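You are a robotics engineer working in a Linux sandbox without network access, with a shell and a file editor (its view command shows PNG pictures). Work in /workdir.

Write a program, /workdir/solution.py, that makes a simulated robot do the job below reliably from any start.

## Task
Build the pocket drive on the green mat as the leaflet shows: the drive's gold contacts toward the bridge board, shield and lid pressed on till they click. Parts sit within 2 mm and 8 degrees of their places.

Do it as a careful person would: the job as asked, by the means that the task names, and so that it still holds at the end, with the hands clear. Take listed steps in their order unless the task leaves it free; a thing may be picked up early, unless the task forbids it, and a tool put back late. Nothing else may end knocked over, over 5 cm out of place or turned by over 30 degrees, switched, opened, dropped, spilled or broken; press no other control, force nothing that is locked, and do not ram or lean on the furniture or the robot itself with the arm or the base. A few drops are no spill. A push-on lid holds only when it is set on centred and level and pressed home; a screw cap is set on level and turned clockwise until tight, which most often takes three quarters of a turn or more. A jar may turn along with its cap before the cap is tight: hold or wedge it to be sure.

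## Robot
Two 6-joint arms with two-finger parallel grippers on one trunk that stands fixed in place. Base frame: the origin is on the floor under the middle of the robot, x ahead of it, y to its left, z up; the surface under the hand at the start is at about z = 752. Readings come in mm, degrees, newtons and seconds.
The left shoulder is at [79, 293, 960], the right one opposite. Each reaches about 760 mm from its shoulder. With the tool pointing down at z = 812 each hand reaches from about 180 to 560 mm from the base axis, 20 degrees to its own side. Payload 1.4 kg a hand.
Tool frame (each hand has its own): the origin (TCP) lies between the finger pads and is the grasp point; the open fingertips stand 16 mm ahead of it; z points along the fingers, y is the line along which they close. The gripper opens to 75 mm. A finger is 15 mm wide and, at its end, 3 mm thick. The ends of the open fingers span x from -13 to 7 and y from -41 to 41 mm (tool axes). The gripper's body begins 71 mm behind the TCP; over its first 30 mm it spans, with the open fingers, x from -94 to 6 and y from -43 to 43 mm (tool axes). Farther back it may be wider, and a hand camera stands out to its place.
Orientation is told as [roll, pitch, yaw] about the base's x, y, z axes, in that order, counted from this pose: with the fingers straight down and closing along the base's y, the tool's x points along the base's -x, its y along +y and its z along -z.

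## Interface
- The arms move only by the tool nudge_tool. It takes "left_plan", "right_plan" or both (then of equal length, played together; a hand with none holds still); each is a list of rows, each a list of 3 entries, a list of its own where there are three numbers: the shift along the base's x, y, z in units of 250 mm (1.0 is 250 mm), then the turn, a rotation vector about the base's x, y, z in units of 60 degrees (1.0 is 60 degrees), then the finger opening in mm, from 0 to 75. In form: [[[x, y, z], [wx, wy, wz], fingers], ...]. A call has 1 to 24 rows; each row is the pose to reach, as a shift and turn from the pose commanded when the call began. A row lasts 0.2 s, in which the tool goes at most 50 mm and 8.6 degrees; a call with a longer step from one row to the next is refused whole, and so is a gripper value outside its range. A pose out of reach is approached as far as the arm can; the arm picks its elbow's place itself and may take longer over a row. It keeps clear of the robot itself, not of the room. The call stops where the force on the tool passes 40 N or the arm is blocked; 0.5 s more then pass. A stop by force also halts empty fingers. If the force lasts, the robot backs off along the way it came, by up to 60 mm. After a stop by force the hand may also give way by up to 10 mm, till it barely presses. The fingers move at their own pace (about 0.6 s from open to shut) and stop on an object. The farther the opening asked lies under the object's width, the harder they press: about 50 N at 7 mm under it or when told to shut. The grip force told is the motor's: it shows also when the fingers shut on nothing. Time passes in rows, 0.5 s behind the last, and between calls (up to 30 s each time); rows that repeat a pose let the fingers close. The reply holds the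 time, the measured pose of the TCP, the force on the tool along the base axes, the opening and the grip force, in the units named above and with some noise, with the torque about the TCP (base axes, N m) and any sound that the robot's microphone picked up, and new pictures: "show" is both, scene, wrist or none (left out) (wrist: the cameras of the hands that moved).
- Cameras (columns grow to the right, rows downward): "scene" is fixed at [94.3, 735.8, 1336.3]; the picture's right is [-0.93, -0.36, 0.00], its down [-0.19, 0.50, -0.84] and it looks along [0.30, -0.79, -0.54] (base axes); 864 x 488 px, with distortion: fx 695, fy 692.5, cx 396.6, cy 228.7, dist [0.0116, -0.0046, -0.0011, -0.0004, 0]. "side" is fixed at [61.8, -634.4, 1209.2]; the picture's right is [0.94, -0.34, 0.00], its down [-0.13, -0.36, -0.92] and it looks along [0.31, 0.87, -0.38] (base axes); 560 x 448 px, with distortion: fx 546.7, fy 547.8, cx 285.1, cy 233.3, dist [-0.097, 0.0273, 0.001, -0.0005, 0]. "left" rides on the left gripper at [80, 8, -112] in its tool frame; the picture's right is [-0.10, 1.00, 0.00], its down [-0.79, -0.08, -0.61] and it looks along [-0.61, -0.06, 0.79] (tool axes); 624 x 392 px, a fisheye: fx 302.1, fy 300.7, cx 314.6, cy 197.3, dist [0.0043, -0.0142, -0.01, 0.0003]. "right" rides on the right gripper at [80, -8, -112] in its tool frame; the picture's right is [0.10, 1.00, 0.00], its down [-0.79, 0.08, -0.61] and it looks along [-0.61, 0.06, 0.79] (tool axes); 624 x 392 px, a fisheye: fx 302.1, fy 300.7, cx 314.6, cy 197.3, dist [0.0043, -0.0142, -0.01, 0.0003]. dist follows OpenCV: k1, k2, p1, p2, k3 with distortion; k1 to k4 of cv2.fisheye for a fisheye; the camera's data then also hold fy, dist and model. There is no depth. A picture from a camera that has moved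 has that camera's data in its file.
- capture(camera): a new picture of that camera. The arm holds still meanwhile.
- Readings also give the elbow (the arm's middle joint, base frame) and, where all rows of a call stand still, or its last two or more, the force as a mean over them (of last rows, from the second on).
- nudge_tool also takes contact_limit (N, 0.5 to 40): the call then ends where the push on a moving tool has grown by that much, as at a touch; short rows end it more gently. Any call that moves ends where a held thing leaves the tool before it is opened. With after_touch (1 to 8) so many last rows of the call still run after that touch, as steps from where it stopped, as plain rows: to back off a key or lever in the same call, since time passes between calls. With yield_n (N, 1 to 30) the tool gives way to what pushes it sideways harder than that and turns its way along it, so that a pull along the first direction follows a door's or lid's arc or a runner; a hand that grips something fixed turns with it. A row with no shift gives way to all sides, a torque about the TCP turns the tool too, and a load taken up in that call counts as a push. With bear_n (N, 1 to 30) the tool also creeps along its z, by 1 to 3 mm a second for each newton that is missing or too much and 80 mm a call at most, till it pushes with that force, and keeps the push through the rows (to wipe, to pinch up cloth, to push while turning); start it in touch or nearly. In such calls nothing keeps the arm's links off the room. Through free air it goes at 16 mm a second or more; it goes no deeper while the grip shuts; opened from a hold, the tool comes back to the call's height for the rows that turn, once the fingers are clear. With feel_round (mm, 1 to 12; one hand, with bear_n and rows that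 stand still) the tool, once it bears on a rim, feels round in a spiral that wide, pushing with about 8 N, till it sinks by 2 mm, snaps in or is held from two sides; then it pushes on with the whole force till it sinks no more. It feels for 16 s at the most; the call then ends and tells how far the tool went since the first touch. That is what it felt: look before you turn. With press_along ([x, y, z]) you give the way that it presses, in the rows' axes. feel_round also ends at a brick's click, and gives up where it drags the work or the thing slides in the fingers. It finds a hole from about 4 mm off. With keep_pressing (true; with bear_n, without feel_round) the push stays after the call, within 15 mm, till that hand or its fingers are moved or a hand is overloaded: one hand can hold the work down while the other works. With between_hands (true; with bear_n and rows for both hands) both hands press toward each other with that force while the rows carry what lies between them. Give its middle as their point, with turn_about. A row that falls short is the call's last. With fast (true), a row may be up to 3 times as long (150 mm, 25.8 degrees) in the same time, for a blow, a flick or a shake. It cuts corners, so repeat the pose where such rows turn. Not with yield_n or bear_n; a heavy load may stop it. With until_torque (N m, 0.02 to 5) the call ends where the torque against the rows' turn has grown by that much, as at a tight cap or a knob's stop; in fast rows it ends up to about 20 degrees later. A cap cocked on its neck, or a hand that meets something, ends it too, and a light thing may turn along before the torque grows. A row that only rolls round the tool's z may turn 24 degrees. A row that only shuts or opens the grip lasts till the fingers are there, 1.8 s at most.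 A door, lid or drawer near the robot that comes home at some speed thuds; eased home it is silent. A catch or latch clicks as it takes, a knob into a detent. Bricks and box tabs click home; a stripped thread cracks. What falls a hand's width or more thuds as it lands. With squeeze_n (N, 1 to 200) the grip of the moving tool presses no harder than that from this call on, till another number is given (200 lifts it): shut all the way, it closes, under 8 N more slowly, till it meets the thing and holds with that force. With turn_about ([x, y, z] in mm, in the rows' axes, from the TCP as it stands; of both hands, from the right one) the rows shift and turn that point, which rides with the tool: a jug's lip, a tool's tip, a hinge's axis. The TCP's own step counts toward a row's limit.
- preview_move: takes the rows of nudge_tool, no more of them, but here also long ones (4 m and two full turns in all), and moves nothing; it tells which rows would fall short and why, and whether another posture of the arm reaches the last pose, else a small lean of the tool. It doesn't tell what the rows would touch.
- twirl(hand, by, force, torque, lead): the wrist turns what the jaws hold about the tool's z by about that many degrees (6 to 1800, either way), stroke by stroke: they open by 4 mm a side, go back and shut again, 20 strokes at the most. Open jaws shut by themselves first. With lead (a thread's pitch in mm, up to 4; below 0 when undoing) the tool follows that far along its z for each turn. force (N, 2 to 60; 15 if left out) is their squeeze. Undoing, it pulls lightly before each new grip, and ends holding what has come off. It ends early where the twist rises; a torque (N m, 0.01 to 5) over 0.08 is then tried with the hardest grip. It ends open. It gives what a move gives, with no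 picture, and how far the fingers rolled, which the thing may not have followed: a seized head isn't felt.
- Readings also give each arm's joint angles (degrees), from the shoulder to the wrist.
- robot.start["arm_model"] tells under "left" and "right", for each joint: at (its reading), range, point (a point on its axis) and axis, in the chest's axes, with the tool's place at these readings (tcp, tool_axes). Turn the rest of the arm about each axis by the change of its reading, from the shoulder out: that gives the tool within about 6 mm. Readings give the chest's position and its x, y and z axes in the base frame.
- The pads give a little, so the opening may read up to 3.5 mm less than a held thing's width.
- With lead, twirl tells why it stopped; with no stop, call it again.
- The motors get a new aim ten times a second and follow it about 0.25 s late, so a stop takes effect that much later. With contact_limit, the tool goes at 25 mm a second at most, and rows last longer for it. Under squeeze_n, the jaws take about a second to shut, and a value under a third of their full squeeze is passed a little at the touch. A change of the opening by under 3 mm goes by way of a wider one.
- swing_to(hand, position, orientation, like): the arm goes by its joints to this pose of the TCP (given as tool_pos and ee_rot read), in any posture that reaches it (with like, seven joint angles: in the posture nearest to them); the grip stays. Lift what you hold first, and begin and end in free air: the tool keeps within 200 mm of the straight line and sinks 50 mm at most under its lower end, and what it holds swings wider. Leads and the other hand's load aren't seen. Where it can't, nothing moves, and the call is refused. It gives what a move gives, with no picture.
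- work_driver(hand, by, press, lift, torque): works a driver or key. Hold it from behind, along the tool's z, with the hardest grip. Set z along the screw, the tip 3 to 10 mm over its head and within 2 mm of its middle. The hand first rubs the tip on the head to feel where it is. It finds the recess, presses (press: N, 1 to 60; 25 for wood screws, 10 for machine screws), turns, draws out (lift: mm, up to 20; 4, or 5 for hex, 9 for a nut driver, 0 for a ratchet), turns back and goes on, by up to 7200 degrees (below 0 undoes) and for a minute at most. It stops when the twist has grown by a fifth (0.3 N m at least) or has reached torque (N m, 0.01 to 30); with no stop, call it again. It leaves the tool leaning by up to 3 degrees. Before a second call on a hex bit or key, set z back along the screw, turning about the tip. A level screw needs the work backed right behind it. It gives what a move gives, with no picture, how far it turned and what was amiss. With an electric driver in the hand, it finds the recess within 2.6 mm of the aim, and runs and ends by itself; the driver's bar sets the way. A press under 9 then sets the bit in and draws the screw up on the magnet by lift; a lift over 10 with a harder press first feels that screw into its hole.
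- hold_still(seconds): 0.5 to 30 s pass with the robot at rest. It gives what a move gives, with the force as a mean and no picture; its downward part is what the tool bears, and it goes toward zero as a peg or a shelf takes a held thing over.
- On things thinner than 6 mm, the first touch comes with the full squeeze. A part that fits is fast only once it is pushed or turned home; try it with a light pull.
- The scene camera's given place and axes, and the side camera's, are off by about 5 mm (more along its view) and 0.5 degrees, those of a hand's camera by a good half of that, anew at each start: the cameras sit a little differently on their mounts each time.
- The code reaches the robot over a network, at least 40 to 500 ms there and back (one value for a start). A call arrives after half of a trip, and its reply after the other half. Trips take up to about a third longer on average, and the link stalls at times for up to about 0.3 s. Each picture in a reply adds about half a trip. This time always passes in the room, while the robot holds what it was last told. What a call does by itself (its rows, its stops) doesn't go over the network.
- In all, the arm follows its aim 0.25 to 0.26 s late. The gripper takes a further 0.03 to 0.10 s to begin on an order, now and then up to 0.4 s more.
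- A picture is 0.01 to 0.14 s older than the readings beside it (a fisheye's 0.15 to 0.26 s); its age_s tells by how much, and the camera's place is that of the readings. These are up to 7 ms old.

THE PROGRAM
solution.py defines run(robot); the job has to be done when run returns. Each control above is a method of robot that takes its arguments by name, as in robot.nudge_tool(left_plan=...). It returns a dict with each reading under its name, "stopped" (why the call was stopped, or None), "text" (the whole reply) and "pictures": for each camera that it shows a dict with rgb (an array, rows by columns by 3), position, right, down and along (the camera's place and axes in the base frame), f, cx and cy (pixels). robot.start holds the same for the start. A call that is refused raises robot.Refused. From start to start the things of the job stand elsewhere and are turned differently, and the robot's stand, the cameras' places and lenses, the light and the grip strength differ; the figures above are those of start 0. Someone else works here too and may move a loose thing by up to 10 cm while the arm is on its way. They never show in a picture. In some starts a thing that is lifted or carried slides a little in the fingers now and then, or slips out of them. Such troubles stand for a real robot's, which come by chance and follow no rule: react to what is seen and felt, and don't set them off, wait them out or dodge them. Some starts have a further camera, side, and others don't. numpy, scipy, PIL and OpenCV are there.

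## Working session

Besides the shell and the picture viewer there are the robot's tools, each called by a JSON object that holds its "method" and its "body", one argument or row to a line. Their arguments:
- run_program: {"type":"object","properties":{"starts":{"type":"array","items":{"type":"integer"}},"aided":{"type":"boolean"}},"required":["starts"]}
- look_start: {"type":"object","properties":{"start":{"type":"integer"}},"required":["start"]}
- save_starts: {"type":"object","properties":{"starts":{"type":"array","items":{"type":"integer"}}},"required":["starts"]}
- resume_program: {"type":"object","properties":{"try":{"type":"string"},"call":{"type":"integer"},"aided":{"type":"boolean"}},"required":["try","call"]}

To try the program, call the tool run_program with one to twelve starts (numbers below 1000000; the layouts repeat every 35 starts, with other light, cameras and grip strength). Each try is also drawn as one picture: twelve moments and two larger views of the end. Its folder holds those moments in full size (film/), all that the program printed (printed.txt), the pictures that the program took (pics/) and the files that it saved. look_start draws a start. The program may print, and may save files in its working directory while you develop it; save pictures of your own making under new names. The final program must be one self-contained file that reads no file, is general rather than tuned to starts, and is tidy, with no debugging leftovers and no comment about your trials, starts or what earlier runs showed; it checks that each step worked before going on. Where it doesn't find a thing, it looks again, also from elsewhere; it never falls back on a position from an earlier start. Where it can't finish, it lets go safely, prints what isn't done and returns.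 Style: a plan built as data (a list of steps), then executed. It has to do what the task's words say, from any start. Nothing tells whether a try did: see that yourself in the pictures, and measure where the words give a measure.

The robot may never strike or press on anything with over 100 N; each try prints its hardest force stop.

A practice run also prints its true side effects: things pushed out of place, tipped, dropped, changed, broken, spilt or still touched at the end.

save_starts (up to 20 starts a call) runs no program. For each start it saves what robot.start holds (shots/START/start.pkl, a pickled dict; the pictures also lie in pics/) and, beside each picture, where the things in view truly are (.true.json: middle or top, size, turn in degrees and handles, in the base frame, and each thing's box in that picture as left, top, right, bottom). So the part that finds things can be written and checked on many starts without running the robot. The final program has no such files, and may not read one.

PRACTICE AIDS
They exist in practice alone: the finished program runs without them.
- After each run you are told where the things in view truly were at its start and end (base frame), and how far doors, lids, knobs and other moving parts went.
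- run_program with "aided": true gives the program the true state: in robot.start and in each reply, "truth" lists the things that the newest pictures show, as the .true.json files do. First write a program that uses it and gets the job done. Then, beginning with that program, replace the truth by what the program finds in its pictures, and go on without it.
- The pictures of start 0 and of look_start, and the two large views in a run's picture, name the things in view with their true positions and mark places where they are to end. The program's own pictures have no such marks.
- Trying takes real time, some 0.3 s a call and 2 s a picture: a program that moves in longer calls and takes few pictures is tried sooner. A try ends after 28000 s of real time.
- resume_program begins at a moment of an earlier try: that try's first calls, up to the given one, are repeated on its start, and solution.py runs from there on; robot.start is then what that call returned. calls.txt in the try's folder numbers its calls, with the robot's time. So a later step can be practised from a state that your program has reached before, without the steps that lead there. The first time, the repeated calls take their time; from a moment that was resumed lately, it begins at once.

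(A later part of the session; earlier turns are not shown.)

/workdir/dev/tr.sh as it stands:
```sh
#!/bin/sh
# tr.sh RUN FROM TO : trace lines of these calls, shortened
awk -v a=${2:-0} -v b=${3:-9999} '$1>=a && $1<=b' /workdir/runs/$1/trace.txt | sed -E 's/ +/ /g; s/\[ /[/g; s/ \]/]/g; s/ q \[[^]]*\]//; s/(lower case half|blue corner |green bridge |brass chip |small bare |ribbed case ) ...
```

```bash
cd /workdir && cat src/f_plan.py
```

```text
# ---------------------------------------------------------------- choosing arms, grips and places

PITCHES = (0, 8, -8, 16, -16, 24, -24, 32, -31, 38, 46)
ROLLS = {DRIVE: (0, 2.5, -2.5, 5, -5, 9, -9, 13, -13), LID: (0, 2, -2, 4, -4, 6.5, -6.5)}
PICK_GAPS, RELEASE_GAP = (12.0, 6.5), 5.5
DETOUR = 6.0
VIEW_HEIGHT, NEIGHBOURS = TABLE + 38.0, TABLE + 48.0
# The lower edges of the fingers' roots, the gripper's body and the camera, in the hand's frame.
BULK = np.array([(x, y, 68.0) for x in (-6, 94) for y in (-45, -15, 15, 45)] + [(66, y, 62.0) for y in (-30, 0, 30)]
                + [(x, y, z) for x, z in ((-90, 120.0), (-108, 134.0)) for y in (-20, 20)])

OVERSHOOT = 2.5
TOUCH_SPOT = (-11.0, 0.0, FLOOR)
# The lid and the drive go in one end first. Their ways, as (shift outward, height, lean) of that end's edge:
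LID_EDGE, LID_HOOKED = 53.2, (2.0, 3.0, 4.5)
LID_WAY = [(0.0, 3.0, 4.5), (-2.2, 3.0, 4.5), (-4.5, 3.0, 4.5), (-5.0, 2.2, 3.0), (-5.0, 1.4, 1.5), (-4.8, 0.0, 0.0),
           (-4.6, -OVERSHOOT, 0.0)]
DRIVE_HOVER, DRIVE_HOOKED = (-2.3, 12.0, 4.5), (-2.3, 5.5, 4.5)
DRIVE_WAY_IN = [(-0.3, 5.5, 4.5), (1.6, 5.5, 4.5), (1.6, 5.0, 4.5), (1.4, 2.5, 4.5), (1.2, 0.0, 4.5)]
DRIVE_WAY_DOWN = [(0.8, -0.5, 3.0), (0.5, -1.0, 1.5), (0.3, -1.5, 0.0), (0.3, -OVERSHOOT, 0.0)]


def end_first(seat, edge, step):
    """A part's pose near its seat, with the end at x = `edge` lower than the other."""
    (shift, height, lean), way = step, np.sign(edge)
    return seat @ pose((edge + shift * way, 0, height), (0, lean * way, 0)) @ flat(-edge, 0, 0)


def lid_aside(seat, grip):
    """A pose of the held lid from which the camera sees one end of the case."""
    return moved(seat, (0, 0, 14.0)) @ grip @ flat(24, 0, 0) @ inv(grip)


def stations(kind, seat, grip):
    """The poses in the case, besides its seat, that a part passes while it is fitted."""
    if kind is LID:
        return [lid_aside(seat, grip), end_first(seat, LID_EDGE, LID_HOOKED)]
    if kind is DRIVE:
        return [end_first(seat, edge * kind.half[0], DRIVE_HOOKED) for edge in (1, -1)]
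    return [pose(TOUCH_SPOT, seat[:3, :3])]


@functools.lru_cache(None)
def finger_points(opening):
    """Points on the lower part of both fingers, in the hand's frame."""
    points = []
    for z in (0, 1, 3, 5, 8, 12, 18, 25, 36, 48, 58):
        back, thickness = (np.interp(z, (0, 1, 25, 58), sizes) for sizes in ((4.8, 6.7, 26.9, 49), (2.3, 2.7, 7.5, 20.7)))
        for share in np.linspace(0, 1, 6):
            outer = thickness + share * (min(thickness, 3) - thickness)
            points += [(share * (back + 5.5) - 5.5, s * (opening / 2 + y), z) for s in (1, -1) for y in (0, outer)]
    return np.array(points)


class Grips:
    """All ways to hold a kind of part. Those that lean or are off centre cost more; they serve to reach farther.

    `picks` are the hand poses for taking the part up; they differ from `poses` where the hand rolls sideways for that.
    """

    def __init__(self, kind):
        ways = []
        for number, hold in enumerate(kind.holds):
            T, width = hold.pose, hold.width
            slides = (0, 14, -14, 28, -28) + (40, -40) * (kind is not DRIVE) if width > 50 else (0,)
            pitches = [pitch for pitch in PITCHES if abs(pitch) <= hold.pitch]
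            for pitch, slide, roll in itertools.product(pitches, slides, ROLLS.get(kind, (0,))):
                raised = max(0.0, 5.5 * abs(math.sin(math.radians(pitch))) - hold.sink)
                lean = pose((slide, 0, raised), (0, -pitch, 0))
                sink = max(0.0, T[2, 3] + width / 2 * abs(math.sin(math.radians(roll))) - kind.half[2] + 3.2)
                cost = hold.cost + (pitch / 9) ** 2 + (slide / 16) ** 2 + T[2, 3] / 10 + 2.5 * abs(roll)
                ways.append((T @ lean, T @ pose((0, 0, -sink * bool(roll)), (roll, 0, 0)) @ lean, width, cost, number,
                             hold.firm and abs(pitch) <= 8 and abs(slide) <= 14 and not roll))
        self.poses, self.picks, self.widths, self.costs, self.holds, self.exact = map(np.array, zip(*ways))
        self.on_pick = [np.array([carry(T, np.vstack([finger_points(min(75.0, width + gap)), BULK]))
                                  for T, width in zip(self.picks, self.widths)]) for gap in PICK_GAPS]

    def fingers(self, gap):
        return np.array([carry(T, finger_points(width + gap)) for T, width in zip(self.poses, self.widths)])


@dataclass
class Move:
    """One arm takes a part by a grip to a goal: a spot on the mat or, if `seat` is given, a seat in the case."""
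    cost: float
    arm: Arm
    thing: Thing
    hold: int
    pick: np.ndarray
    grip: np.ndarray
    width: float
    opening: float
    goal: np.ndarray
    seat: np.ndarray = None
    final: bool = True


class Planner:
    def __init__(self, world):
        self.world = world
        self.grips = {kind: Grips(kind) for kinds in LIES.values() for kind in kinds}

    def strain(self, arm, hands, margin=0.0):
        """Cost of true hand poses: 0 well within reach, infinite out of it or too near the leaflet's stand."""
        room = arm.room(hands) - margin
        bulk = BULK @ np.swapaxes(hands[..., :3, :3], -1, -2) + hands[..., None, :3, 3]
        low, high = self.world.mat_bounds()
        clear = (bulk[..., 0] - 0.4 * (bulk[..., 2] - TABLE) < high[0] + 30).all(-1)
        costs = np.where((room > 3) & clear, np.square(np.maximum(0, 14 - room) / 7), np.inf)
        if bulk[..., 2].min() < NEIGHBOURS:
            beside = ((bulk[..., 2] < NEIGHBOURS) & ((bulk[..., 1] < low[1] - 15) | (bulk[..., 1] > high[1] + 15))).any(-1)
            costs = costs + 30.0 * (beside | hits(bulk, self.world.boxes(), 6.0))
            costs = costs + np.where(bulk[..., 2].min(-1) < TABLE + 7, np.inf, 0)
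        shortfalls = sum((norm(hands[..., :3, 3] - T[:3, 3], axis=-1) < 25)
                         & (norm(hands[..., :3, :3] - T[:3, :3], axis=(-2, -1)) < 0.35) for T in arm.shortfalls)
        return costs + np.where(shortfalls > 1, np.inf, 15.0 * shortfalls)

    def goal_strain(self, arm, kind, goals, grips, seat=None):
        """Cost of holding a part at goals. If these are poses of a seat, the work round it has to be in reach too."""
        if seat is None:
            return self.strain(arm, goals @ grips)
        return np.max([self.strain(arm, goals @ grips, 7.0)]
                      + [self.strain(arm, goals @ (inv(seat) @ T @ grips)) for T in stations(kind, seat, grips)], 0)

    def crowding(self, thing):
        """For each opening and each grip, the cost of what stands in the fingers' way where a thing lies."""
        place, costs = thing.place, []
        boxes = self.world.boxes(thing, thing.middle) + [(place @ T, half) for T, half in thing.riders]
        boxes = [(T, half) for T, half in boxes if norm(T[:2, 3] - place[:2, 3]) < 130 + norm(half[:2])]
        for points in self.grips[thing.kind].on_pick:
            fingers = carry(place, points)
            costs.append(2.0 * len(costs) + 2.0 * hits(fingers, boxes, 4.0)
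                         + 30.0 * hits(fingers, boxes, 0.5) + np.where(fingers[..., 2].min(1) < TABLE - 1, np.inf, 0))
        return np.array(costs)

    def pick_costs(self, arm, thing, crowding):
        """Cost of each grip on a thing where it lies."""
        grips = self.grips[thing.kind]
        failures = sum(12.0 * (grips.holds == hold) for hold in thing.failed_holds)
        return grips.costs + crowding.min(0) + failures + self.strain(arm, thing.place @ grips.picks)

    def seat_costs(self, kind, seat):
        """Cost of each grip at a seat: the fingers have to find room, and the camera has to see the case."""
        grips = self.grips[kind]
        earlier = [k for k in list(SEATS)[:list(SEATS).index(kind)] if not self.world.inside(k)]
        blocks = self.world.case.shape.blocks + [b.at(T) for k in earlier for T in SEATS[k][:COUNTS[k]] for b in k.shape.blocks]
        boxes = [box for block in blocks for box in block_boxes(block)]
        fingers = carry(seat, np.concatenate([grips.fingers(0), grips.fingers(RELEASE_GAP)], 1)[grips.exact])
        hidden = np.maximum(0, inv(seat @ grips.poses[grips.exact])[:, 0, 3]) / 12
        costs = np.full(len(grips.exact), np.inf)
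        costs[grips.exact] = np.where(hits(fingers, boxes, 0.5), np.inf, hidden + 1.5 * hits(fingers, boxes, 1.5))
        return costs

    def carry_costs(self, arm, kind, costs, goals, seat=None):
        """Cost of each goal with each grip; only the cheapest grips are worked out."""
        chosen = [i for i in np.argsort(costs)[:16] if np.isfinite(costs[i])]
        total = np.full((len(goals), len(costs)), np.inf)
        for i in chosen:
            total[:, i] = costs[i] + self.goal_strain(arm, kind, goals, self.grips[kind].poses[i], seat)
        return total

    def best_move(self, thing, goals, extra=0.0, grip_costs=0.0, seat=None):
        """The cheapest move of a thing to one of these goals, each with its extra cost."""
        grips, crowding, moves = self.grips[thing.kind], self.crowding(thing), []
        for arm in self.world.arms:
            costs = self.carry_costs(arm, thing.kind, self.pick_costs(arm, thing, crowding) + grip_costs, goals, seat)
            costs += np.reshape(extra, (-1, 1)) + 0.3 * (arm is not self.world.active)
            goal, i = np.unravel_index(costs.argmin(), costs.shape)
            opening = min(75.0, grips.widths[i] + PICK_GAPS[crowding[:, i].argmin()])
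            moves.append(Move(costs[goal, i], arm, thing, grips.holds[i], grips.picks[i], grips.poses[i], grips.widths[i],
                              opening, goals[goal], seat))
        return min(moves, key=lambda move: move.cost)

    def elbow_room(self, thing, spots):
        """For each pose of a thing, how far the bare mat would reach round it."""
        plot, room, half = self.world.plot, self.world.free_room(thing), thing.kind.half
        outline = np.array([(x * half[0], y * half[1], 0, 1) for x in np.linspace(-1, 1, 7) for y in (-1, 0, 1)])
        cells = np.round(((spots @ outline.T)[:, :2] - plot.corner[:, None]) / plot.step).astype(int)
        return room[np.clip(cells[:, 0], 0, room.shape[0] - 1), np.clip(cells[:, 1], 0, room.shape[1] - 1)].min(1)

    def free_spots(self, thing, ample=34.0):
        """Poses on the mat where a thing would lie with room for the fingers round it, and how cramped they are."""
        low, high = self.world.mat_bounds()
        spots = np.array([flat(x, y, TABLE, yaw) for x in np.arange(low[0] + 30, high[0] - 30, 18)
                          for y in np.arange(low[1] + 30, high[1] - 30, 18) for yaw in range(0, 360, 30)])
        least = self.elbow_room(thing, spots)
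        roomy = least >= min(16, least.max())
        return spots[roomy], np.square(np.maximum(0, ample - least[roomy]) / 12) + np.where(least.max() < 6, np.inf, 0)

    def handy_spots(self, thing, ample=34.0):
        """Free spots, a cost for how cramped and far they are, and one that is low where both arms get at them well."""
        spots, cramped = self.free_spots(thing, ample)
        reach = [self.strain(arm, spots @ self.grips[thing.kind].poses[0]) for arm in self.world.arms]
        far = norm(spots[:, :2, 3] - thing.place[:2, 3], axis=1) / 300
        return spots, cramped + far, np.minimum(reach, 10).sum(0)

    def onward_costs(self, kind, spots, targets):
        """For each spot, the least cost of taking a part from there to one of the (goal, grip costs, seat) targets."""
        grips, best = self.grips[kind], np.full(len(spots), np.inf)
        for arm in self.world.arms:
            at_goal = np.min([grips.costs + costs + self.goal_strain(arm, kind, goal, grips.poses, seat)
                              for goal, costs, seat in targets], 0)
            best = np.minimum(best, self.carry_costs(arm, kind, at_goal, spots).min(1))
        return best

    def by_way_of_mat(self, thing, targets):
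        """The move to a free spot from which the targets are best reached; failing that, to a handier spot."""
        spots, costs, unhandy = self.handy_spots(thing)
        onward = np.minimum(self.onward_costs(thing.kind, spots, targets), 30 + unhandy)
        move = self.best_move(thing, spots, costs + onward)
        move.cost, move.final = move.cost + DETOUR, False
        return move

    def toward_seat(self, things, seats):
        """The next move that gets one of these things into one of these seats."""
        targets = [(self.world.case.place @ seat, self.seat_costs(things[0].kind, seat), seat) for seat in seats]
        moves = [self.best_move(thing, goal[None], 0.0, costs, seat) for thing in things for goal, costs, seat in targets]
        if min(move.cost for move in moves) > DETOUR + 1:
            moves += [self.by_way_of_mat(thing, targets) for thing in things]
        return min(moves, key=lambda move: move.cost)

    def tips(self, kind):
        """The poses in which a lying part is set down to fall toward upright, and the cost of each grip for that."""
        grips = self.grips[kind]
        for vector in kind.turns:
            turn = pose(turn=vector)
            turn[2, 3] = -carry(turn, kind.shape.points)[:, 2].min()
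            after = turn @ grips.poses
            fitting = (np.abs(grips.poses[:, :3, 1] @ vector) > 0.9 * norm(vector)) & (after[:, 2, 2] > 0.68)
            fitting &= (after[:, 2, :3] @ BULK.T + after[:, 2, 3:]).min(1) > 7
            yield turn, np.where(fitting, 0.0, np.inf)

    def toward_upright(self, thing):
        """The next move for an upset part: tipped over toward upright if that can be done, else onto the free mat."""
        kind, tips = thing.kind, list(self.tips(thing.kind))
        spots, costs, unhandy = self.handy_spots(thing, 60.0 if tips else 34.0)
        if tips and tilt_of(thing.place) < 22:
            move = min((self.best_move(thing, spots @ turn, costs + unhandy / 2, fitting) for turn, fitting in tips),
                       key=lambda move: move.cost)
            if move.cost < 55:
                return move
        onward = [self.carry_costs(arm, kind, self.grips[kind].costs + fitting, spots).min(1)
                  for arm in self.world.arms for _, fitting in tips]
        onward = np.minimum(np.min(onward, 0), 80) if tips else 0.0
        return self.best_move(thing, spots, 2 * costs + unhandy + onward)

    def rest_for(self, arm):
        """A free spot for the part that an arm holds."""
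        thing = arm.held
        spots, costs, unhandy = self.handy_spots(thing)
        costs = costs + unhandy / 2 + self.strain(arm, spots @ thing.move.grip)
        if not np.isfinite(costs.min()):
            raise Trouble(f"there is no free place within reach for the {thing.kind.name}")
        return dataclasses.replace(thing.move, goal=spots[costs.argmin()], seat=None)

    def site_costs(self, sites, todo):
        """For each pose of the case, about what the work that is left would cost. `todo` holds (kind, seats) pairs."""
        total = np.zeros(len(sites))
        crowding = {thing: self.crowding(thing) for thing in self.world.known()}
        picks = {(arm, thing): self.pick_costs(arm, thing, crowding[thing]) for arm in self.world.arms for thing in crowding}
        for kind, seats in todo:
            best = np.full(len(sites), np.inf)
            for seat in seats:
                at_seat = self.seat_costs(kind, seat)
                for arm in self.world.arms:
                    direct = np.min([picks[arm, t] for t in self.world.known(kind)] + [self.grips[kind].costs + DETOUR], 0)
                    best = np.minimum(best, self.carry_costs(arm, kind, direct + at_seat, sites @ seat, seat).min(1))
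            total += best
        return total

    def toward_site(self, todo, content):
        """The next move of the case toward a good place to build, or None if it may stay.

        If `content`, it stays wherever the work can be done at all.
        """
        case = self.world.case
        stay = self.site_costs(case.place[None], todo)[0]
        if content and np.isfinite(stay):
            return None
        spots, cramped = self.free_spots(case)
        costs = self.site_costs(spots, todo) + cramped
        if stay <= costs.min() + 2 * DETOUR and np.isfinite(stay):
            return None
        if not np.isfinite(costs).any():
            raise Trouble("there is no free place within reach for the case")
        move = self.best_move(case, spots, costs)
        if move.cost > costs.min() + 40:
            move = self.by_way_of_mat(case, [(spots[i], costs[i] - costs.min(), None) for i in np.argsort(costs)[:12]])
        return None if stay <= move.cost + DETOUR / 2 and np.isfinite(stay) else move

    def presser(self, top):
        """(arm, hand pose) for pressing down on a spot."""
        hands = np.array([top @ flat(0, 0, 0, yaw) for yaw in range(0, 360, 45)])
        options = [(cost + 1.5 * (arm is not self.world.active) + abs(wrap(yaw_of(hand) - yaw_of(arm.hand))) / 60, arm, hand)
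                   for arm in self.world.arms if self.world.close_looks[arm] >= 4
                   for cost, hand in zip(self.strain(arm, hands), hands)]
        cost, arm, hand = min(options, key=lambda option: option[0])
        if not np.isfinite(cost):
            raise Trouble("the spot to press is out of reach")
        return arm, hand

    def dragger(self, thing):
        """(arm, hand pose on top of a large part, shift) for sliding the part nearer over the bare mat."""
        place, options = thing.place, []
        shifts = np.array([turn_about(2, angle)[:, 0] * length for angle in range(0, 360, 15) for length in (25, 50, 75)])
        cramped = sum(np.maximum(0, limit - self.elbow_room(thing, np.array([moved(place, share * s) for s in shifts])))
                      for share, limit in ((0.5, 6), (1.0, 16)))
        for arm in self.world.arms:
            out = place[:2, 3] - arm.base[:2]
            best = np.argmin(norm(out + shifts[:, :2], axis=1) + 4 * cramped)
            top = carry(place, (0, 0, FLOOR if thing.kind is CASE else thing.kind.half[2]))
            for pitch, turn, inward in itertools.product((16, 24, 32, 38, 46), (0, 20, -20), (-20, 0, 15)):
                spot = top + (*(-inward * out / norm(out)), 5.5 * math.sin(math.radians(pitch)))
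                hand = flat(*spot, math.degrees(math.atan2(out[1], out[0])) + turn) @ pose(turn=(0, -pitch, 0))
                strain = self.strain(arm, np.array([hand, moved(hand, shifts[best])])).sum()
                options.append((strain + (pitch / 20) ** 2 + abs(turn) / 20 + inward / 4 + norm(out + shifts[best, :2]) / 10,
                                arm, hand, shifts[best]))
        cost, *option = min(options, key=lambda option: option[0])
        if not (np.isfinite(cost) and thing.kind.big and place[2, 3] < TABLE + 1):
            raise Trouble(f"no way was found to move the {thing.kind.name}")
        return option

    def viewpoint(self, arm, point, distance, unlike=(), lean=0.0):
        """(cost, hand pose) from which the arm's camera sees a point well, if possible turned away from some yaws."""
        eye, hands, costs = inv(arm.tips)[:3, 3], [], []
        leans = [*itertools.product((0, 12, 24, -12), (0,), (16, 25)), (36, 0, 16), (42, 0, 16)]
        leans += itertools.product((0, 18), (25, -25, 40, -40), (20,))
        for (pitch, roll, slant), yaw in itertools.product(leans, range(0, 360, 15)):
            ray = np.array([math.sin(math.radians(slant)), 0, -math.cos(math.radians(slant))])
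            turn = turn_about(2, yaw) @ turn_about(0, roll) @ turn_about(1, -pitch)
            hands.append(pose(point - turn @ (eye + distance * ray), turn))
            hands[-1][2, 3] = max(hands[-1][2, 3], VIEW_HEIGHT + 0.6 * abs(roll))
            alike = sum(max(0, 90 - abs(wrap(yaw - other))) / 15 for other in unlike)
            costs.append(((pitch - lean) / 12) ** 2 + (roll / 10) ** 2 + slant / 30 + alike)
        hands = np.array(hands)
        joints = arm.joints_for(hands)
        costs = costs + self.strain(arm, hands) + np.abs(joints - arm.joints).mean(1) / 40 + np.abs(joints[:, 5]) / 150
        return costs.min() + 1.5 * (arm is not self.world.active), hands[costs.argmin()]
```

```bash
cd /workdir && cat src/c_parts.py
```

```text
# ---------------------------------------------------------------- the parts (origin: middle of the foot, +x: board end)

TABLE = 752.0
ON_REST = TABLE + 14.0
FLOOR = 2.3
POCKETS = [flat(24.0, 23.0, FLOOR, 0), flat(-46.0, 23.0, FLOOR, 90),
           flat(-46.0, -23.0, FLOOR, 180), flat(24.0, -23.0, FLOOR, 270)]


def decal(name, outline, height):
    return Block(name, outline, height + 0.01, height + 0.01)


def case_blocks():
    outline = rect(-55, 55, -32, 32, 3.2)
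    blocks = [Block("grey floor", outline, 0, FLOOR),
              Block("grey rim", outline, FLOOR, 5.9, hole=rect(-53.2, 53.2, -30.2, 30.2, 1.4))]
    for s in (1, -1):
        fences = [rect(x0, x1, s * 15.0, s * 15.8) for x0, x1 in ((-53.2, -38.0), (16.0, 32.0))]
        fences += [rect(x, x + 0.8, s * 15.8, s * 30.2) for x in (-38.8, 16.0, 31.2)]
        blocks += [Block("grey fence", fence, FLOOR, 4.2) for fence in fences]
        blocks += [Block("grey boss", disc(42.35, s * 19.5, 2.7), FLOOR, 4.2),
                   Block("grey pin", disc(42.35, s * 19.5, 1.25), 4.2, 8.3),
                   Block("grey post", disc(50.7, s * 27.7, 2.15), FLOOR, 11.5, top=disc(50.7, s * 27.7, 1.5))]
    return blocks


def finger_blocks(opening, body=False):
    """Both fingers in the hand's frame: origin between their ends, z up along them, x away from the camera."""
    levels = [(1.3, -5.3, 4.8, 0, 2.3), (2.3, -5.9, 6.7, 0, 2.7), (26.5, -4.8, 26.9, 0.6, 7.5), (59.3, -5.1, 49, 2.1, 20.7)]
    levels += [(88, -6, 70, 0, 36)] * body
    blocks = []
    for s in (1, -1):
        cuts = [np.array([(back, inner / 2 + min(outer, 3)), (front, outer), (front, inner), (back, inner / 2)])
                for _, front, back, inner, outer in levels]
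        cuts = [((cut + (0, opening / 2)) * (1, s))[::s] for cut in cuts]
        blocks += [Block("finger", cuts[i], levels[i][0], levels[i + 1][0], top=cuts[i + 1])
                   for i in range(len(cuts) - 1)]
    return blocks + [Block("finger body", rect(-8, 110, -75, 75), 85, 88)] * body


@dataclass
class Hold:
    """A hand pose in a part's frame and the width between the fingers there.

    Only a `firm` hold serves for fitting. The hand may lean by `pitch`, and its fingertips may then sink by `sink`.
    """
    pose: np.ndarray
    width: float
    cost: float = 0.0
    firm: bool = True
    pitch: float = 40.0
    sink: float = 0.0


@dataclass(eq=False)
class Kind:
    """A sort of part, or one of the wrong ways in which such a part may lie (`sort` is that part, `up` its top side).

    `half` is half its length and width, and its height. `marks` are the (colour, weight, x0, x1, y0, y1) that give it
    away from above, at height `face`. `misfit` is the most that a fit of its shape may leave unexplained. `turns` are
    the rotations that tip it past its balance, toward upright.
    """
    name: str
    shape: Shape
    half: tuple
    face: float
    marks: list
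    holds: list
    misfit: float = 0.48
    period: int = 360
    sort: "Kind" = None
    up: tuple = (0, 0, 1)
    turns: list = ()

    def __post_init__(self):
        self.sort = self.sort or self

    @property
    def big(self):
        return bool(self.half[0] > 30)

    @property
    def radius(self):
        return math.hypot(*self.half[:2])


def border(colour, weight, x, y, gap=3, width=4):
    """Marks on a frame round a part."""
    return [(colour, weight / 4, *box) for s in (1, -1) for box in (
        (-x, x, s * (y + gap), s * (y + gap + width)), (s * (x + gap), s * (x + gap + width), -y, y))]


def across(height, width):
    return [Hold(flat(0, 0, height, yaw), width) for yaw in (0, 180)]


def loose_holds(half, toward):
    """Holds across a small part, off its middle toward the walls that the fingers have to meet."""
    x, y = 3.5 * np.asarray(toward[:2])
    return [Hold(flat(x * (yaw % 180 == 0), y * (yaw % 180 != 0), half[2] / 2 - 1, yaw), 2 * half[yaw % 180 == 0],
                 cost=2.0, firm=False, pitch=48.0, sink=max(0.0, half[2] / 2 - 3.5)) for yaw in (0, 90, 180, 270)]


def lying(kind, blocks, turn, walls=(0, 0, 0)):
    """The part made of these blocks, tipped over by a rotation of quarter turns. `walls` tells where it is closed then."""
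    R = rot(turn).round()
    boxes = [np.sort(np.array([(*b.outline.min(0), b.z0), (*b.outline.max(0), b.z1)]) @ R.T, 0) for b in blocks]
    low, high = np.min(boxes, (0, 1)), np.max(boxes, (0, 1))
    boxes = np.array(boxes) - (*(low + high)[:2] / 2, low[2])
    shape = Shape([Block(f"{b.name.split()[0]} {box[1, 2]:.0f}", rect(*box[:, 0], *box[:, 1]), *box[:, 2])
                   for b, box in zip(blocks, boxes)])
    half, weight_at = tuple((high - low) / (2, 2, 1)), np.average(boxes.mean(1), 0, np.ptp(boxes, axis=1).prod(1))
    turns = []
    for way in np.array([(1, 0, 0), (-1, 0, 0), (0, 1, 0), (0, -1, 0)]):
        if -way @ R[:, 2] > R[2, 2] and way @ walls >= 0:
            edge = ((shape.points[shape.points[:, 2] < 0.1] - weight_at) @ way).max()
            turns.append(np.clip(math.degrees(math.atan2(edge, weight_at[2])) + 16, 62, 80) * np.cross((0, 0, 1), way))
    return Kind(kind.name, shape, half, kind.face, kind.marks, loose_holds(half, walls), kind.misfit,
                sort=kind, up=tuple(R[:, 2]), turns=turns)


def on_three_corners(roof, lean=48.0):
    """A bumper that has toppled from lying roof up, and stands on its free corners like a pyramid."""
    stance = pose(turn=(0, -lean, 0)) @ flat(0, 0, -roof.half[2] / 2, -45)
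    heights = carry(stance, roof.shape.points)[:, 2]
    holds = [Hold(flat(0, 0, 2.3, yaw), 17.8, cost=2.0, firm=False, pitch=32.0, sink=0.5) for yaw in range(0, 360, 60)]
    return dataclasses.replace(roof, shape=Shape(roof.shape.blocks, moved(stance, (0, 0, -heights.min()))), holds=holds,
                               half=(9.0, 9.0, np.ptp(heights)), up=tuple(stance[:3, :3] @ roof.up),
                               turns=[rot((0, 0, yaw)) @ (0, lean, 0) for yaw in (0, 120, 240)])


CASE = Kind("case", Shape(case_blocks()), (55, 32, 12), 5,
            [("pale", 1.0, -52, 52, -29, 29), *border("pale", -1.0, 55, 32), ("blue", -1.0, -52, 52, -29, 29)],
            across(1.5, 64) + [Hold(flat(x, 0, 2.9, yaw), 1.8, cost=12.0) for x in (54.1, -54.1) for yaw in (90, 270)])
BOARD = Kind("bridge board", Shape([
    Block("green plate", rect(-9, 9, -23, 23), 0, 2.0),
    Block("steel socket", rect(-2.45, 10.25, -13.9, -1.75), 2.0, 8.9),
    Block("black chip", rect(-5.8, 5.5, 2.7, 13.6), 2.0, 4.0),
    Block("cream strip", rect(-9.15, -7.05, -13.1, 12.95), 2.0, 3.4),
    decal("hole left", disc(0, 19.5, 1.95), 2.0), decal("hole right", disc(0, -19.5, 1.95), 2.0)]), (10, 23, 8.9), 4,
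    [("green", 0.2, -8, 8, 16, 22), ("green", 0.2, -8, 8, -22, -17), ("pale", 0.4, 0, 8, -12, -4),
     ("dark", 0.2, -3, 3, 5, 11), ("pale", 0.2, -9, -7, -12, 12), *border("pale", -2.0, 10, 23, 5)],
    [Hold(flat(3.9, -7.8, 4.8 if yaw % 180 else 5.4, yaw), 12.7 if yaw % 180 else 12.15) for yaw in (0, 90, 180, 270)],
    misfit=0.54)
SHIELD = Kind("chip shield", Shape([Block("brass can", rect(-7.1, 7.1, -7.1, 7.1, 1.4), 0, 6.4)]), (7.1, 7.1, 6.4), 5,
              [("warm", 1.0, -5, 5, -5, 5), *border("warm", -3.0, 7, 7, 6)],
              [Hold(flat(0, 0, 2.6, yaw), 14.2) for yaw in (0, 90, 180, 270)], misfit=0.56, period=90)
BUMPER = Kind("bumper", Shape([
    Block("rubber floor", rect(-6.5, 6.5, -6.5, 6.5), 0, 2.8),
    Block("rubber wall", rect(4.45, 6.5, -6.5, 6.5), 2.8, 11.8),
    Block("rubber wall", rect(-6.5, 4.45, 4.45, 6.5), 2.8, 11.8)]), (6.5, 6.5, 11.8), 5,
    [("blue", 1.0, -4, 4, -4, 4), *border("blue", -3.0, 7, 7, 9)],
    [Hold(flat(x, y, 6.6, yaw), 2.05, cost, pitch=8) for x, y, yaw, cost in (
        (5.5, -3.8, 270, 0.0), (-3.8, 5.5, 180, 0.0), (5.5, -7.8, 90, 1.2), (-7.8, 5.5, 0, 1.2))]
    + loose_holds((6.5, 6.5, 11.8), (1, 1)), misfit=0.56)
DRIVE = Kind("drive", Shape([
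    Block("steel body", rect(-39, 39, -26.85, 26.85, 1.6), 0, 7.9),
    decal("paper label", rect(-35.4, 17.9, -24, 24), 7.9), decal("blue band", rect(17.9, 27.1, -24, 24), 7.9),
    decal("gold contacts", rect(33.8, 38.9, -18.75, 18.75), 7.9)]), (39, 27, 7.9), 7.9,
    [("pale", 0.5, -33, 15, -22, 22), ("blue", 0.5, 20, 25, -22, 22), ("warm", 0.25, 35, 38, -17, 17),
     ("blue", -1.0, -33, 15, -22, 22), *border("pale", -0.5, 39, 27), *border("dark", 0.3, 39, 27)],
    across(2.8, 53.7))
LID = Kind("lid", Shape([
    Block("dark shell", rect(-55, 55, -31.8, 31.8, 2.8), 0, 11.8, top=rect(-54.7, 54.7, -31.5, 31.5, 2.8)),
    decal("orange stripe", rect(41.75, 50.85, -28, 28), 11.8)]), (55, 32, 11.8), 11.8,
    [("dark", 0.5, -52, 38, -29, 29), ("warm", 0.6, 44, 49, -26, 26), ("warm", -1.0, -52, 38, -29, 29),
     *border("dark", -0.2, 55, 32, 8)],
    across(4.0, 63.6))

ROUND_STRIPE = flat(92.6, 0, 0, 180)
INSIDE = Shape([decal("floor", rect(-50, 50, -27, 27), FLOOR)])
HOLLOW_CAN = [Block("brass roof", rect(-7.1, 7.1, -7.1, 7.1), 5.6, 6.4)] + [
    Block("brass wall", rect(-7.1, 7.1, 6.3, 7.1), 0, 5.6).at(flat(0, 0, 0, yaw)) for yaw in (0, 90, 180, 270)]

# The ways in which a part that fell may come to lie.
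FLIPPED_SHIELD = lying(SHIELD, HOLLOW_CAN, (0, 180, 0))
ROOFED_BUMPER = lying(BUMPER, BUMPER.shape.blocks, np.array([1, 1, 0]) * 180 / math.sqrt(2), (1, 1, 0))
LIES = {CASE: [CASE], DRIVE: [DRIVE], LID: [LID],
        BOARD: [BOARD] + [lying(BOARD, BOARD.shape.blocks[:4], (0, angle, 0)) for angle in (90, 180)],
        SHIELD: [SHIELD, lying(SHIELD, HOLLOW_CAN, (0, 90, 0)), FLIPPED_SHIELD],
        BUMPER: [BUMPER] + [lying(BUMPER, BUMPER.shape.blocks, np.array([1, 1, -1]) * angle / math.sqrt(3), (1, 1, 0))
                            for angle in (120, -120)] + [ROOFED_BUMPER, on_three_corners(ROOFED_BUMPER)]}

# Where each sort of part may sit in the case, and how far above its seat it first meets what guides it.
SEATS = {BOARD: [flat(42.35, 0, 4.2)], SHIELD: [flat(42.2, 8.15, 6.2, yaw) for yaw in (0, 90, 180, 270)],
         BUMPER: POCKETS, DRIVE: [flat(-11.0, 0, 5.1)], LID: [flat(0, 0, 5.9)]}
ENTRY = {BOARD: 4.4, SHIELD: 2.0, BUMPER: 1.9, DRIVE: 9.0, LID: 8.0}
COUNTS = {CASE: 1, LID: 1, DRIVE: 1, BOARD: 1, SHIELD: 1, BUMPER: 4}
# The black tray on whose rests the drive, the bridge board and the shield come: places in the drive's frame.
TRAY = (flat(0, -50, TABLE - ON_REST), (52, 95, 4))
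ON_TRAY = {DRIVE: flat(0, 0, 0), BOARD: flat(0, -70, 0), SHIELD: flat(0, -120, 0)}
SOUGHT = (CASE, LID, DRIVE, BUMPER)

TINTS = {"rubber": "blue", "blue": "blue", "brass": "warm", "orange": "warm", "green": "green", "dark": "plain",
         "steel": "plain"}
LOOKALIKES = {BUMPER: ("rubber", "blue"), SHIELD: ("brass", "gold", "orange")}


def colour_maps(rgb, gain):
    """How far each pixel belongs to each colour, from 0 to 1. `gain` brings the mat to its usual colour."""
    def ramp(value, low, high):
        return np.clip((value - low) / (high - low), 0, 1)

    rgb = rgb.astype(np.float32)
    burnt = ramp(rgb.min(-1), 190, 230)
    cut_off = ramp(rgb, 230, 248) * (1 - burnt[..., None])
    r, g, b = np.moveaxis(rgb * (1 + 0.25 * cut_off) * gain, -1, 0)
    maps = {"green": ramp((g - np.maximum(r, b)) / (g + 8), 0.08, 0.18) * (1 - burnt),
            "blue": ramp((b - g) / (b + 8), 0.10, 0.20) * ramp((b - r) / (b + 8), 0.25, 0.4),
            "warm": ramp((r - b) / (r + 15), 0.28, 0.45) * ramp(r / (g + 1), 0.9, 1.0)}
    neutral = np.clip(1 - sum(maps.values()), 0, 1)
    light = ramp((r + g + b) / 3, 75, 110)
    return {**maps, "plain": neutral, "pale": neutral * light, "dark": neutral * (1 - light)}


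def mat_gain(rgb):
    """Channel gains that undo a camera's exposure and colour cast, judged by the mat; None if little of it shows."""
    pixels = rgb[::4, ::4].reshape(-1, 3).astype(np.float32)
    r, g, b = pixels.T
    mat = pixels[(g > 1.22 * r) & (g > 1.08 * b) & (g > 35)]
    return np.array([70, 122, 88], np.float32) / np.median(mat, 0) if len(mat) > 0.04 * len(pixels) else None


def without_stripes(values, length):
    """A colour map without what runs on along x for so many cells, such as the edge of a neighbouring mat."""
    stripes = cv2.morphologyEx((values > 0.3).astype(np.uint8), cv2.MORPH_OPEN, np.ones((length, 1), np.uint8), borderValue=0)
    return values * (1 - cv2.dilate(stripes, np.ones((3, 3), np.uint8)))


class Plot:
    """A grid over the table."""

    def __init__(self, x0, x1, y0, y1, step):
        self.step, self.corner = step, np.array([x0, y0], float)
        self.xy = np.dstack(np.meshgrid(np.arange(x0, x1, step), np.arange(y0, y1, step), indexing="ij")).astype(float)

    def paint(self, view, camera, height, gain, slant=65):
        """Colour maps of a picture laid onto the grid at that height, and which cells the picture shows."""
        points = np.dstack([self.xy, np.full(self.xy.shape[:2], height)])
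        local = carry(inv(camera), points)
        pixels = view.project(local).astype(np.float32)
        shown = view.inside(pixels, 4) & (local[..., 2] > 0)
        shown &= camera[2, 3] - height > math.cos(math.radians(slant)) * norm(local, axis=-1)
        if view.hidden is not None:
            shown &= cv2.remap(view.hidden.astype(np.uint8), pixels, None, cv2.INTER_NEAREST) == 0
        maps = colour_maps(cv2.remap(view.rgb, pixels, None, cv2.INTER_LINEAR), gain)
        return {name: (values * shown).astype(np.float32) for name, values in maps.items()}, shown

    def search(self, maps, kind, count, alone=True):
        """The likeliest (score, x, y, yaw) of a kind of part; unless it lies `alone`, pale things may be next to it."""
        margin = int(80 / self.step)
        if kind is BUMPER:
            maps = {"blue": without_stripes(maps["blue"], int(20 / self.step) * 2 + 1)}
        padded = {name: np.pad(cv2.blur(values, (2, 2)) if kind.big else values, margin) for name, values in maps.items()}
        rows, columns = self.xy.shape[:2]
        best, best_yaw = np.full((rows, columns), -9.0, np.float32), np.zeros((rows, columns))
        spots = []
        for colour, weight, x0, x1, y0, y1 in kind.marks:
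            if not alone and kind is not CASE and colour == "pale" and weight < 0:
                continue
            pitch = 13 if kind.big else 4
            xs, ys = (np.linspace(a, b, int(abs(b - a) / pitch + 1.6)) if abs(b - a) > 0.4 * pitch else [(a + b) / 2]
                      for a, b in ((x0, x1), (y0, y1)))
            spots += [(colour, weight / (len(xs) * len(ys)), x, y) for x in xs for y in ys]
        for yaw in np.arange(0, {CASE: 180, BUMPER: 1, SHIELD: 1}.get(kind, 360), 7.5 if kind.big else 15):
            score = np.zeros((rows, columns), np.float32)
            cells = np.round(carry(flat(0, 0, 0, yaw), [(x, y, 0) for _, _, x, y in spots]) / self.step).astype(int)
            for (colour, weight, _, _), (i, j, _) in zip(spots, cells + margin):
                score += np.float32(weight) * padded[colour][i:i + rows, j:j + columns]
            best_yaw[score > best] = yaw
            best = np.maximum(best, score)
        found, best = [], cv2.GaussianBlur(best, (0, 0), 0.6 if kind.big else 1.0)
        for _ in range(count):
            cell = np.unravel_index(best.argmax(), best.shape)
            found.append((float(best[cell]), *self.xy[cell], best_yaw[cell]))
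            best[norm(self.xy - self.xy[cell], axis=-1) < max(14, 0.6 * kind.radius)] = -9
        return found
```

```bash
cd /workdir && W=220 dev/tr.sh 028_start85 55 63; cat dev/show.py | head -40
```

```text
55 . l 216.80 [358.7 132.8 791.3 -120.] miss [-0. 1.2 1.2] F [-0.4 0.1 1.] w 74.90 0.10 PIC 
55 update case [-0.61 0.3 0.79 -0.23 0.47 -0.13] 3.44 0.19 0.92
55 view chip shield (1.00 0.00 0.00) [-1.62 2.97 -0.75 10.65 -0.25 0.9] 0.56 True
55 view chip shield (0.00 0.00 -1.00) [-0.45 2.41 4.36 -1.49 9.11 -1.86] 0.23 True
55 view chip shield (0 0 1) [-0.89 -1.81 -2.13 -3.97 -1.18 -1.72] 0.31 True
55 examined chip shield 0 ((0 [0.31 0.42 0.23]) (0 [0.31 0.4 0.31]) (1 [0.26 0.69 0.56])) [378.44 144.12 758.36 0.75 1.13 109.65]
55 truth shield 378,145 y-70 t0 z6
55 ===== bring the case within reach
55 ===== bridge board onto its pins
55 ===== check the bridge board
56 . l 223.00 [390.7 34.5 795.4 -135.1] miss [-0.2 -0.5 2.] F [-0.1 -1.6 0.9] w 74.90 0.00 PIC 
56 update case [0.2 0.48 0.76 -0.09 -0.14 0.09] 0.89 0.32 0.97
56 view bridge board (0 0 1) [0.06 1.11 1.54 4.03 0.92 0.77] 0.48 True
56 checked bridge board [0.32 0.65 0.28 3.85 0.84 0.74] 1.98 False
57 . l 228.90 [430.9 22. 795.2 -45.] miss [-0.4 0.9 2.] F [0.9 0.2 0.8] w 74.90 0.00 PIC 
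57 update case [-0.25 0.24 0.39 -0.24 0.25 0.04] 1.03 0.31 0.91
57 view bridge board (0 0 1) [0.87 0.18 -1.37 1.1 0.36 0.42] 0.36 True
57 checked bridge board [0.48 0.29 -0.54 2.15 0.29 0.72] 0.38 True
57 truth bumper 270,39 y-175 t0 z0 | bumper 367,-133 y95 t0 z0 | bumper 307,65 y-120 t0 z0 | bumper 255,84 y145 t0 z0 | board in 43.4,0.1 y0 t0 z4 | drive 485,193 y-90 t0 z14 | shield 378,145 y-70 t0 z6
57 ===== shield over the chip
57 move left chip shield [0. 0. 2.6 -0. -0. -90.] [459.25 35.05 758.24 0.01 0. 151.08] 1.76 True
58 . l 234.50 [379.2 144.1 789.8 19.7] miss [0.3 0.4 1.1] F [0.3 0.9 0.8] w 74.90 0.00 PIC 
58 update case [-0.12 0.23 -0.26 0.18 0.27 -0.09] 1.32 0.21 1.00
58 update chip shield [0.38 2.42 -3.46 -0.52 -0.03 0.57] 2.88 0.38 1.00
58 pick chip shield [376.27 143.66 765.96 -0. -0. 110.07] moved 2.28 0.42
58 truth shield 378,145 y-70 t0 z6
59 . l 238.10 [380.6 144.6 789.3 19.9] miss [0. 0.6 0.3] F [0.9 0. 0.2] w 26.00 0.10 
60 . l 239.80 [375.7 143.4 769.6 20.2] miss [-0.6 0.2 1.8] F [-0.5 0.2 0.5] w 26.00 0.10 
61 . l 241.60 [375.8 143.9 769.3 20.3] miss [-0.5 0.7 1.5] F [-0.5 0.6 0.5] w 0.20 19.10 
61 gripped [-0.35 0.37 0.73 0.35 -0.03 0.21] 0.20 14.20
61 TROUBLE the fingers did not close on the chip shield as they should 
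62 . l 243.30 [375.6 143.4 769. 20.2] miss [-0.7 0.2 0.8] F [-2.1 0.8 -0.9] w 6.00 0.10 
63 . l 244.40 [376.2 143.1 789.7 20.3] miss [-0.2 0.1 -1.6] F [2.9 -0.7 -1.4] w 6.00 0.10 
63 ===== find the parts
63 found case True False [419.76 49.11 752.05 0. 0.01 -29.81]
63 found lid True False [311.49 -32.22 751.9 -0. 0.01 -165.07]
63 found drive True False [487.66 191.85 766. -0.01 -0.05 -90.37]
63 found bumper True False [308.8 64.19 752. 0. -0. -120.03]
63 found bumper True False [271.93 38.66 752. 0. -0. -175.03]
63 found bumper True False [257.26 84.12 752. 0. -0. 144.68]
63 found bumper True False [368.26 -134.25 752. -0. 0. 94.81]
63 found chip shield False True [376.27 143.66 765.96 0. -0. 110.07]
63 ===== stand up parts that fell or sit askew
from lib import *
def fits(run):
    out=[]
    with open(f'/workdir/runs/{run}/fits.pkl','rb') as f:
        while True:
            try: out.append(pickle.load(f))
            except EOFError: return out
def picture(run,call):
    fs=sorted(f for f in glob.glob(f'/workdir/runs/{run}/pics/*.png') if not os.path.basename(f).startswith('000'))
    fs.sort(key=lambda f:int(os.path.basename(f).split('_')[0]))
    calls=sorted({f['call'] for f in fits(run)}|{int(l.split()[0]) for l in open(f'/workdir/runs/{run}/trace.txt') if ' PIC' in l})
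    if not os.environ.get('BACK'): calls=sorted({int(l.split()[0]) for l in open(f'/workdir/runs/{run}/trace.txt') if ' PIC' in l}); return loadpic(fs[calls.index(call)])
    return loadpic(fs[calls.index(call)-len(calls)])
def shape_of(f): return Shape([Block(*b) for b in f['blocks']])
if __name__=='__main__':
    run=sys.argv[1]; F=fits(run); ims=[]; s=int(os.environ.get('S',3)); box=eval(os.environ.get('BOX','(170,20,460,250)')); cols=int(os.environ.get('C',2))
    for a in sys.argv[2:]:
        plain=a.endswith('p'); c=int(a.rstrip('p')); fs=[f for f in F if f['call']==c]
        v=picture(run,c)
        items=[(shape_of(f),f['T']) for f in fs if f['T'] is not None]
        im=overlay(v,items or [(BUMPER.shape,flat(0,0,100))],s,box=box,plain=plain or not items); cv2.putText(im,a,(5,22),0,.8,(0,255,255),2); ims.append(im)
    cv2.imwrite('/workdir/view/s1.png',vcat([hcat(ims[i:i+cols]) for i in range(0,len(ims),cols)]))
```

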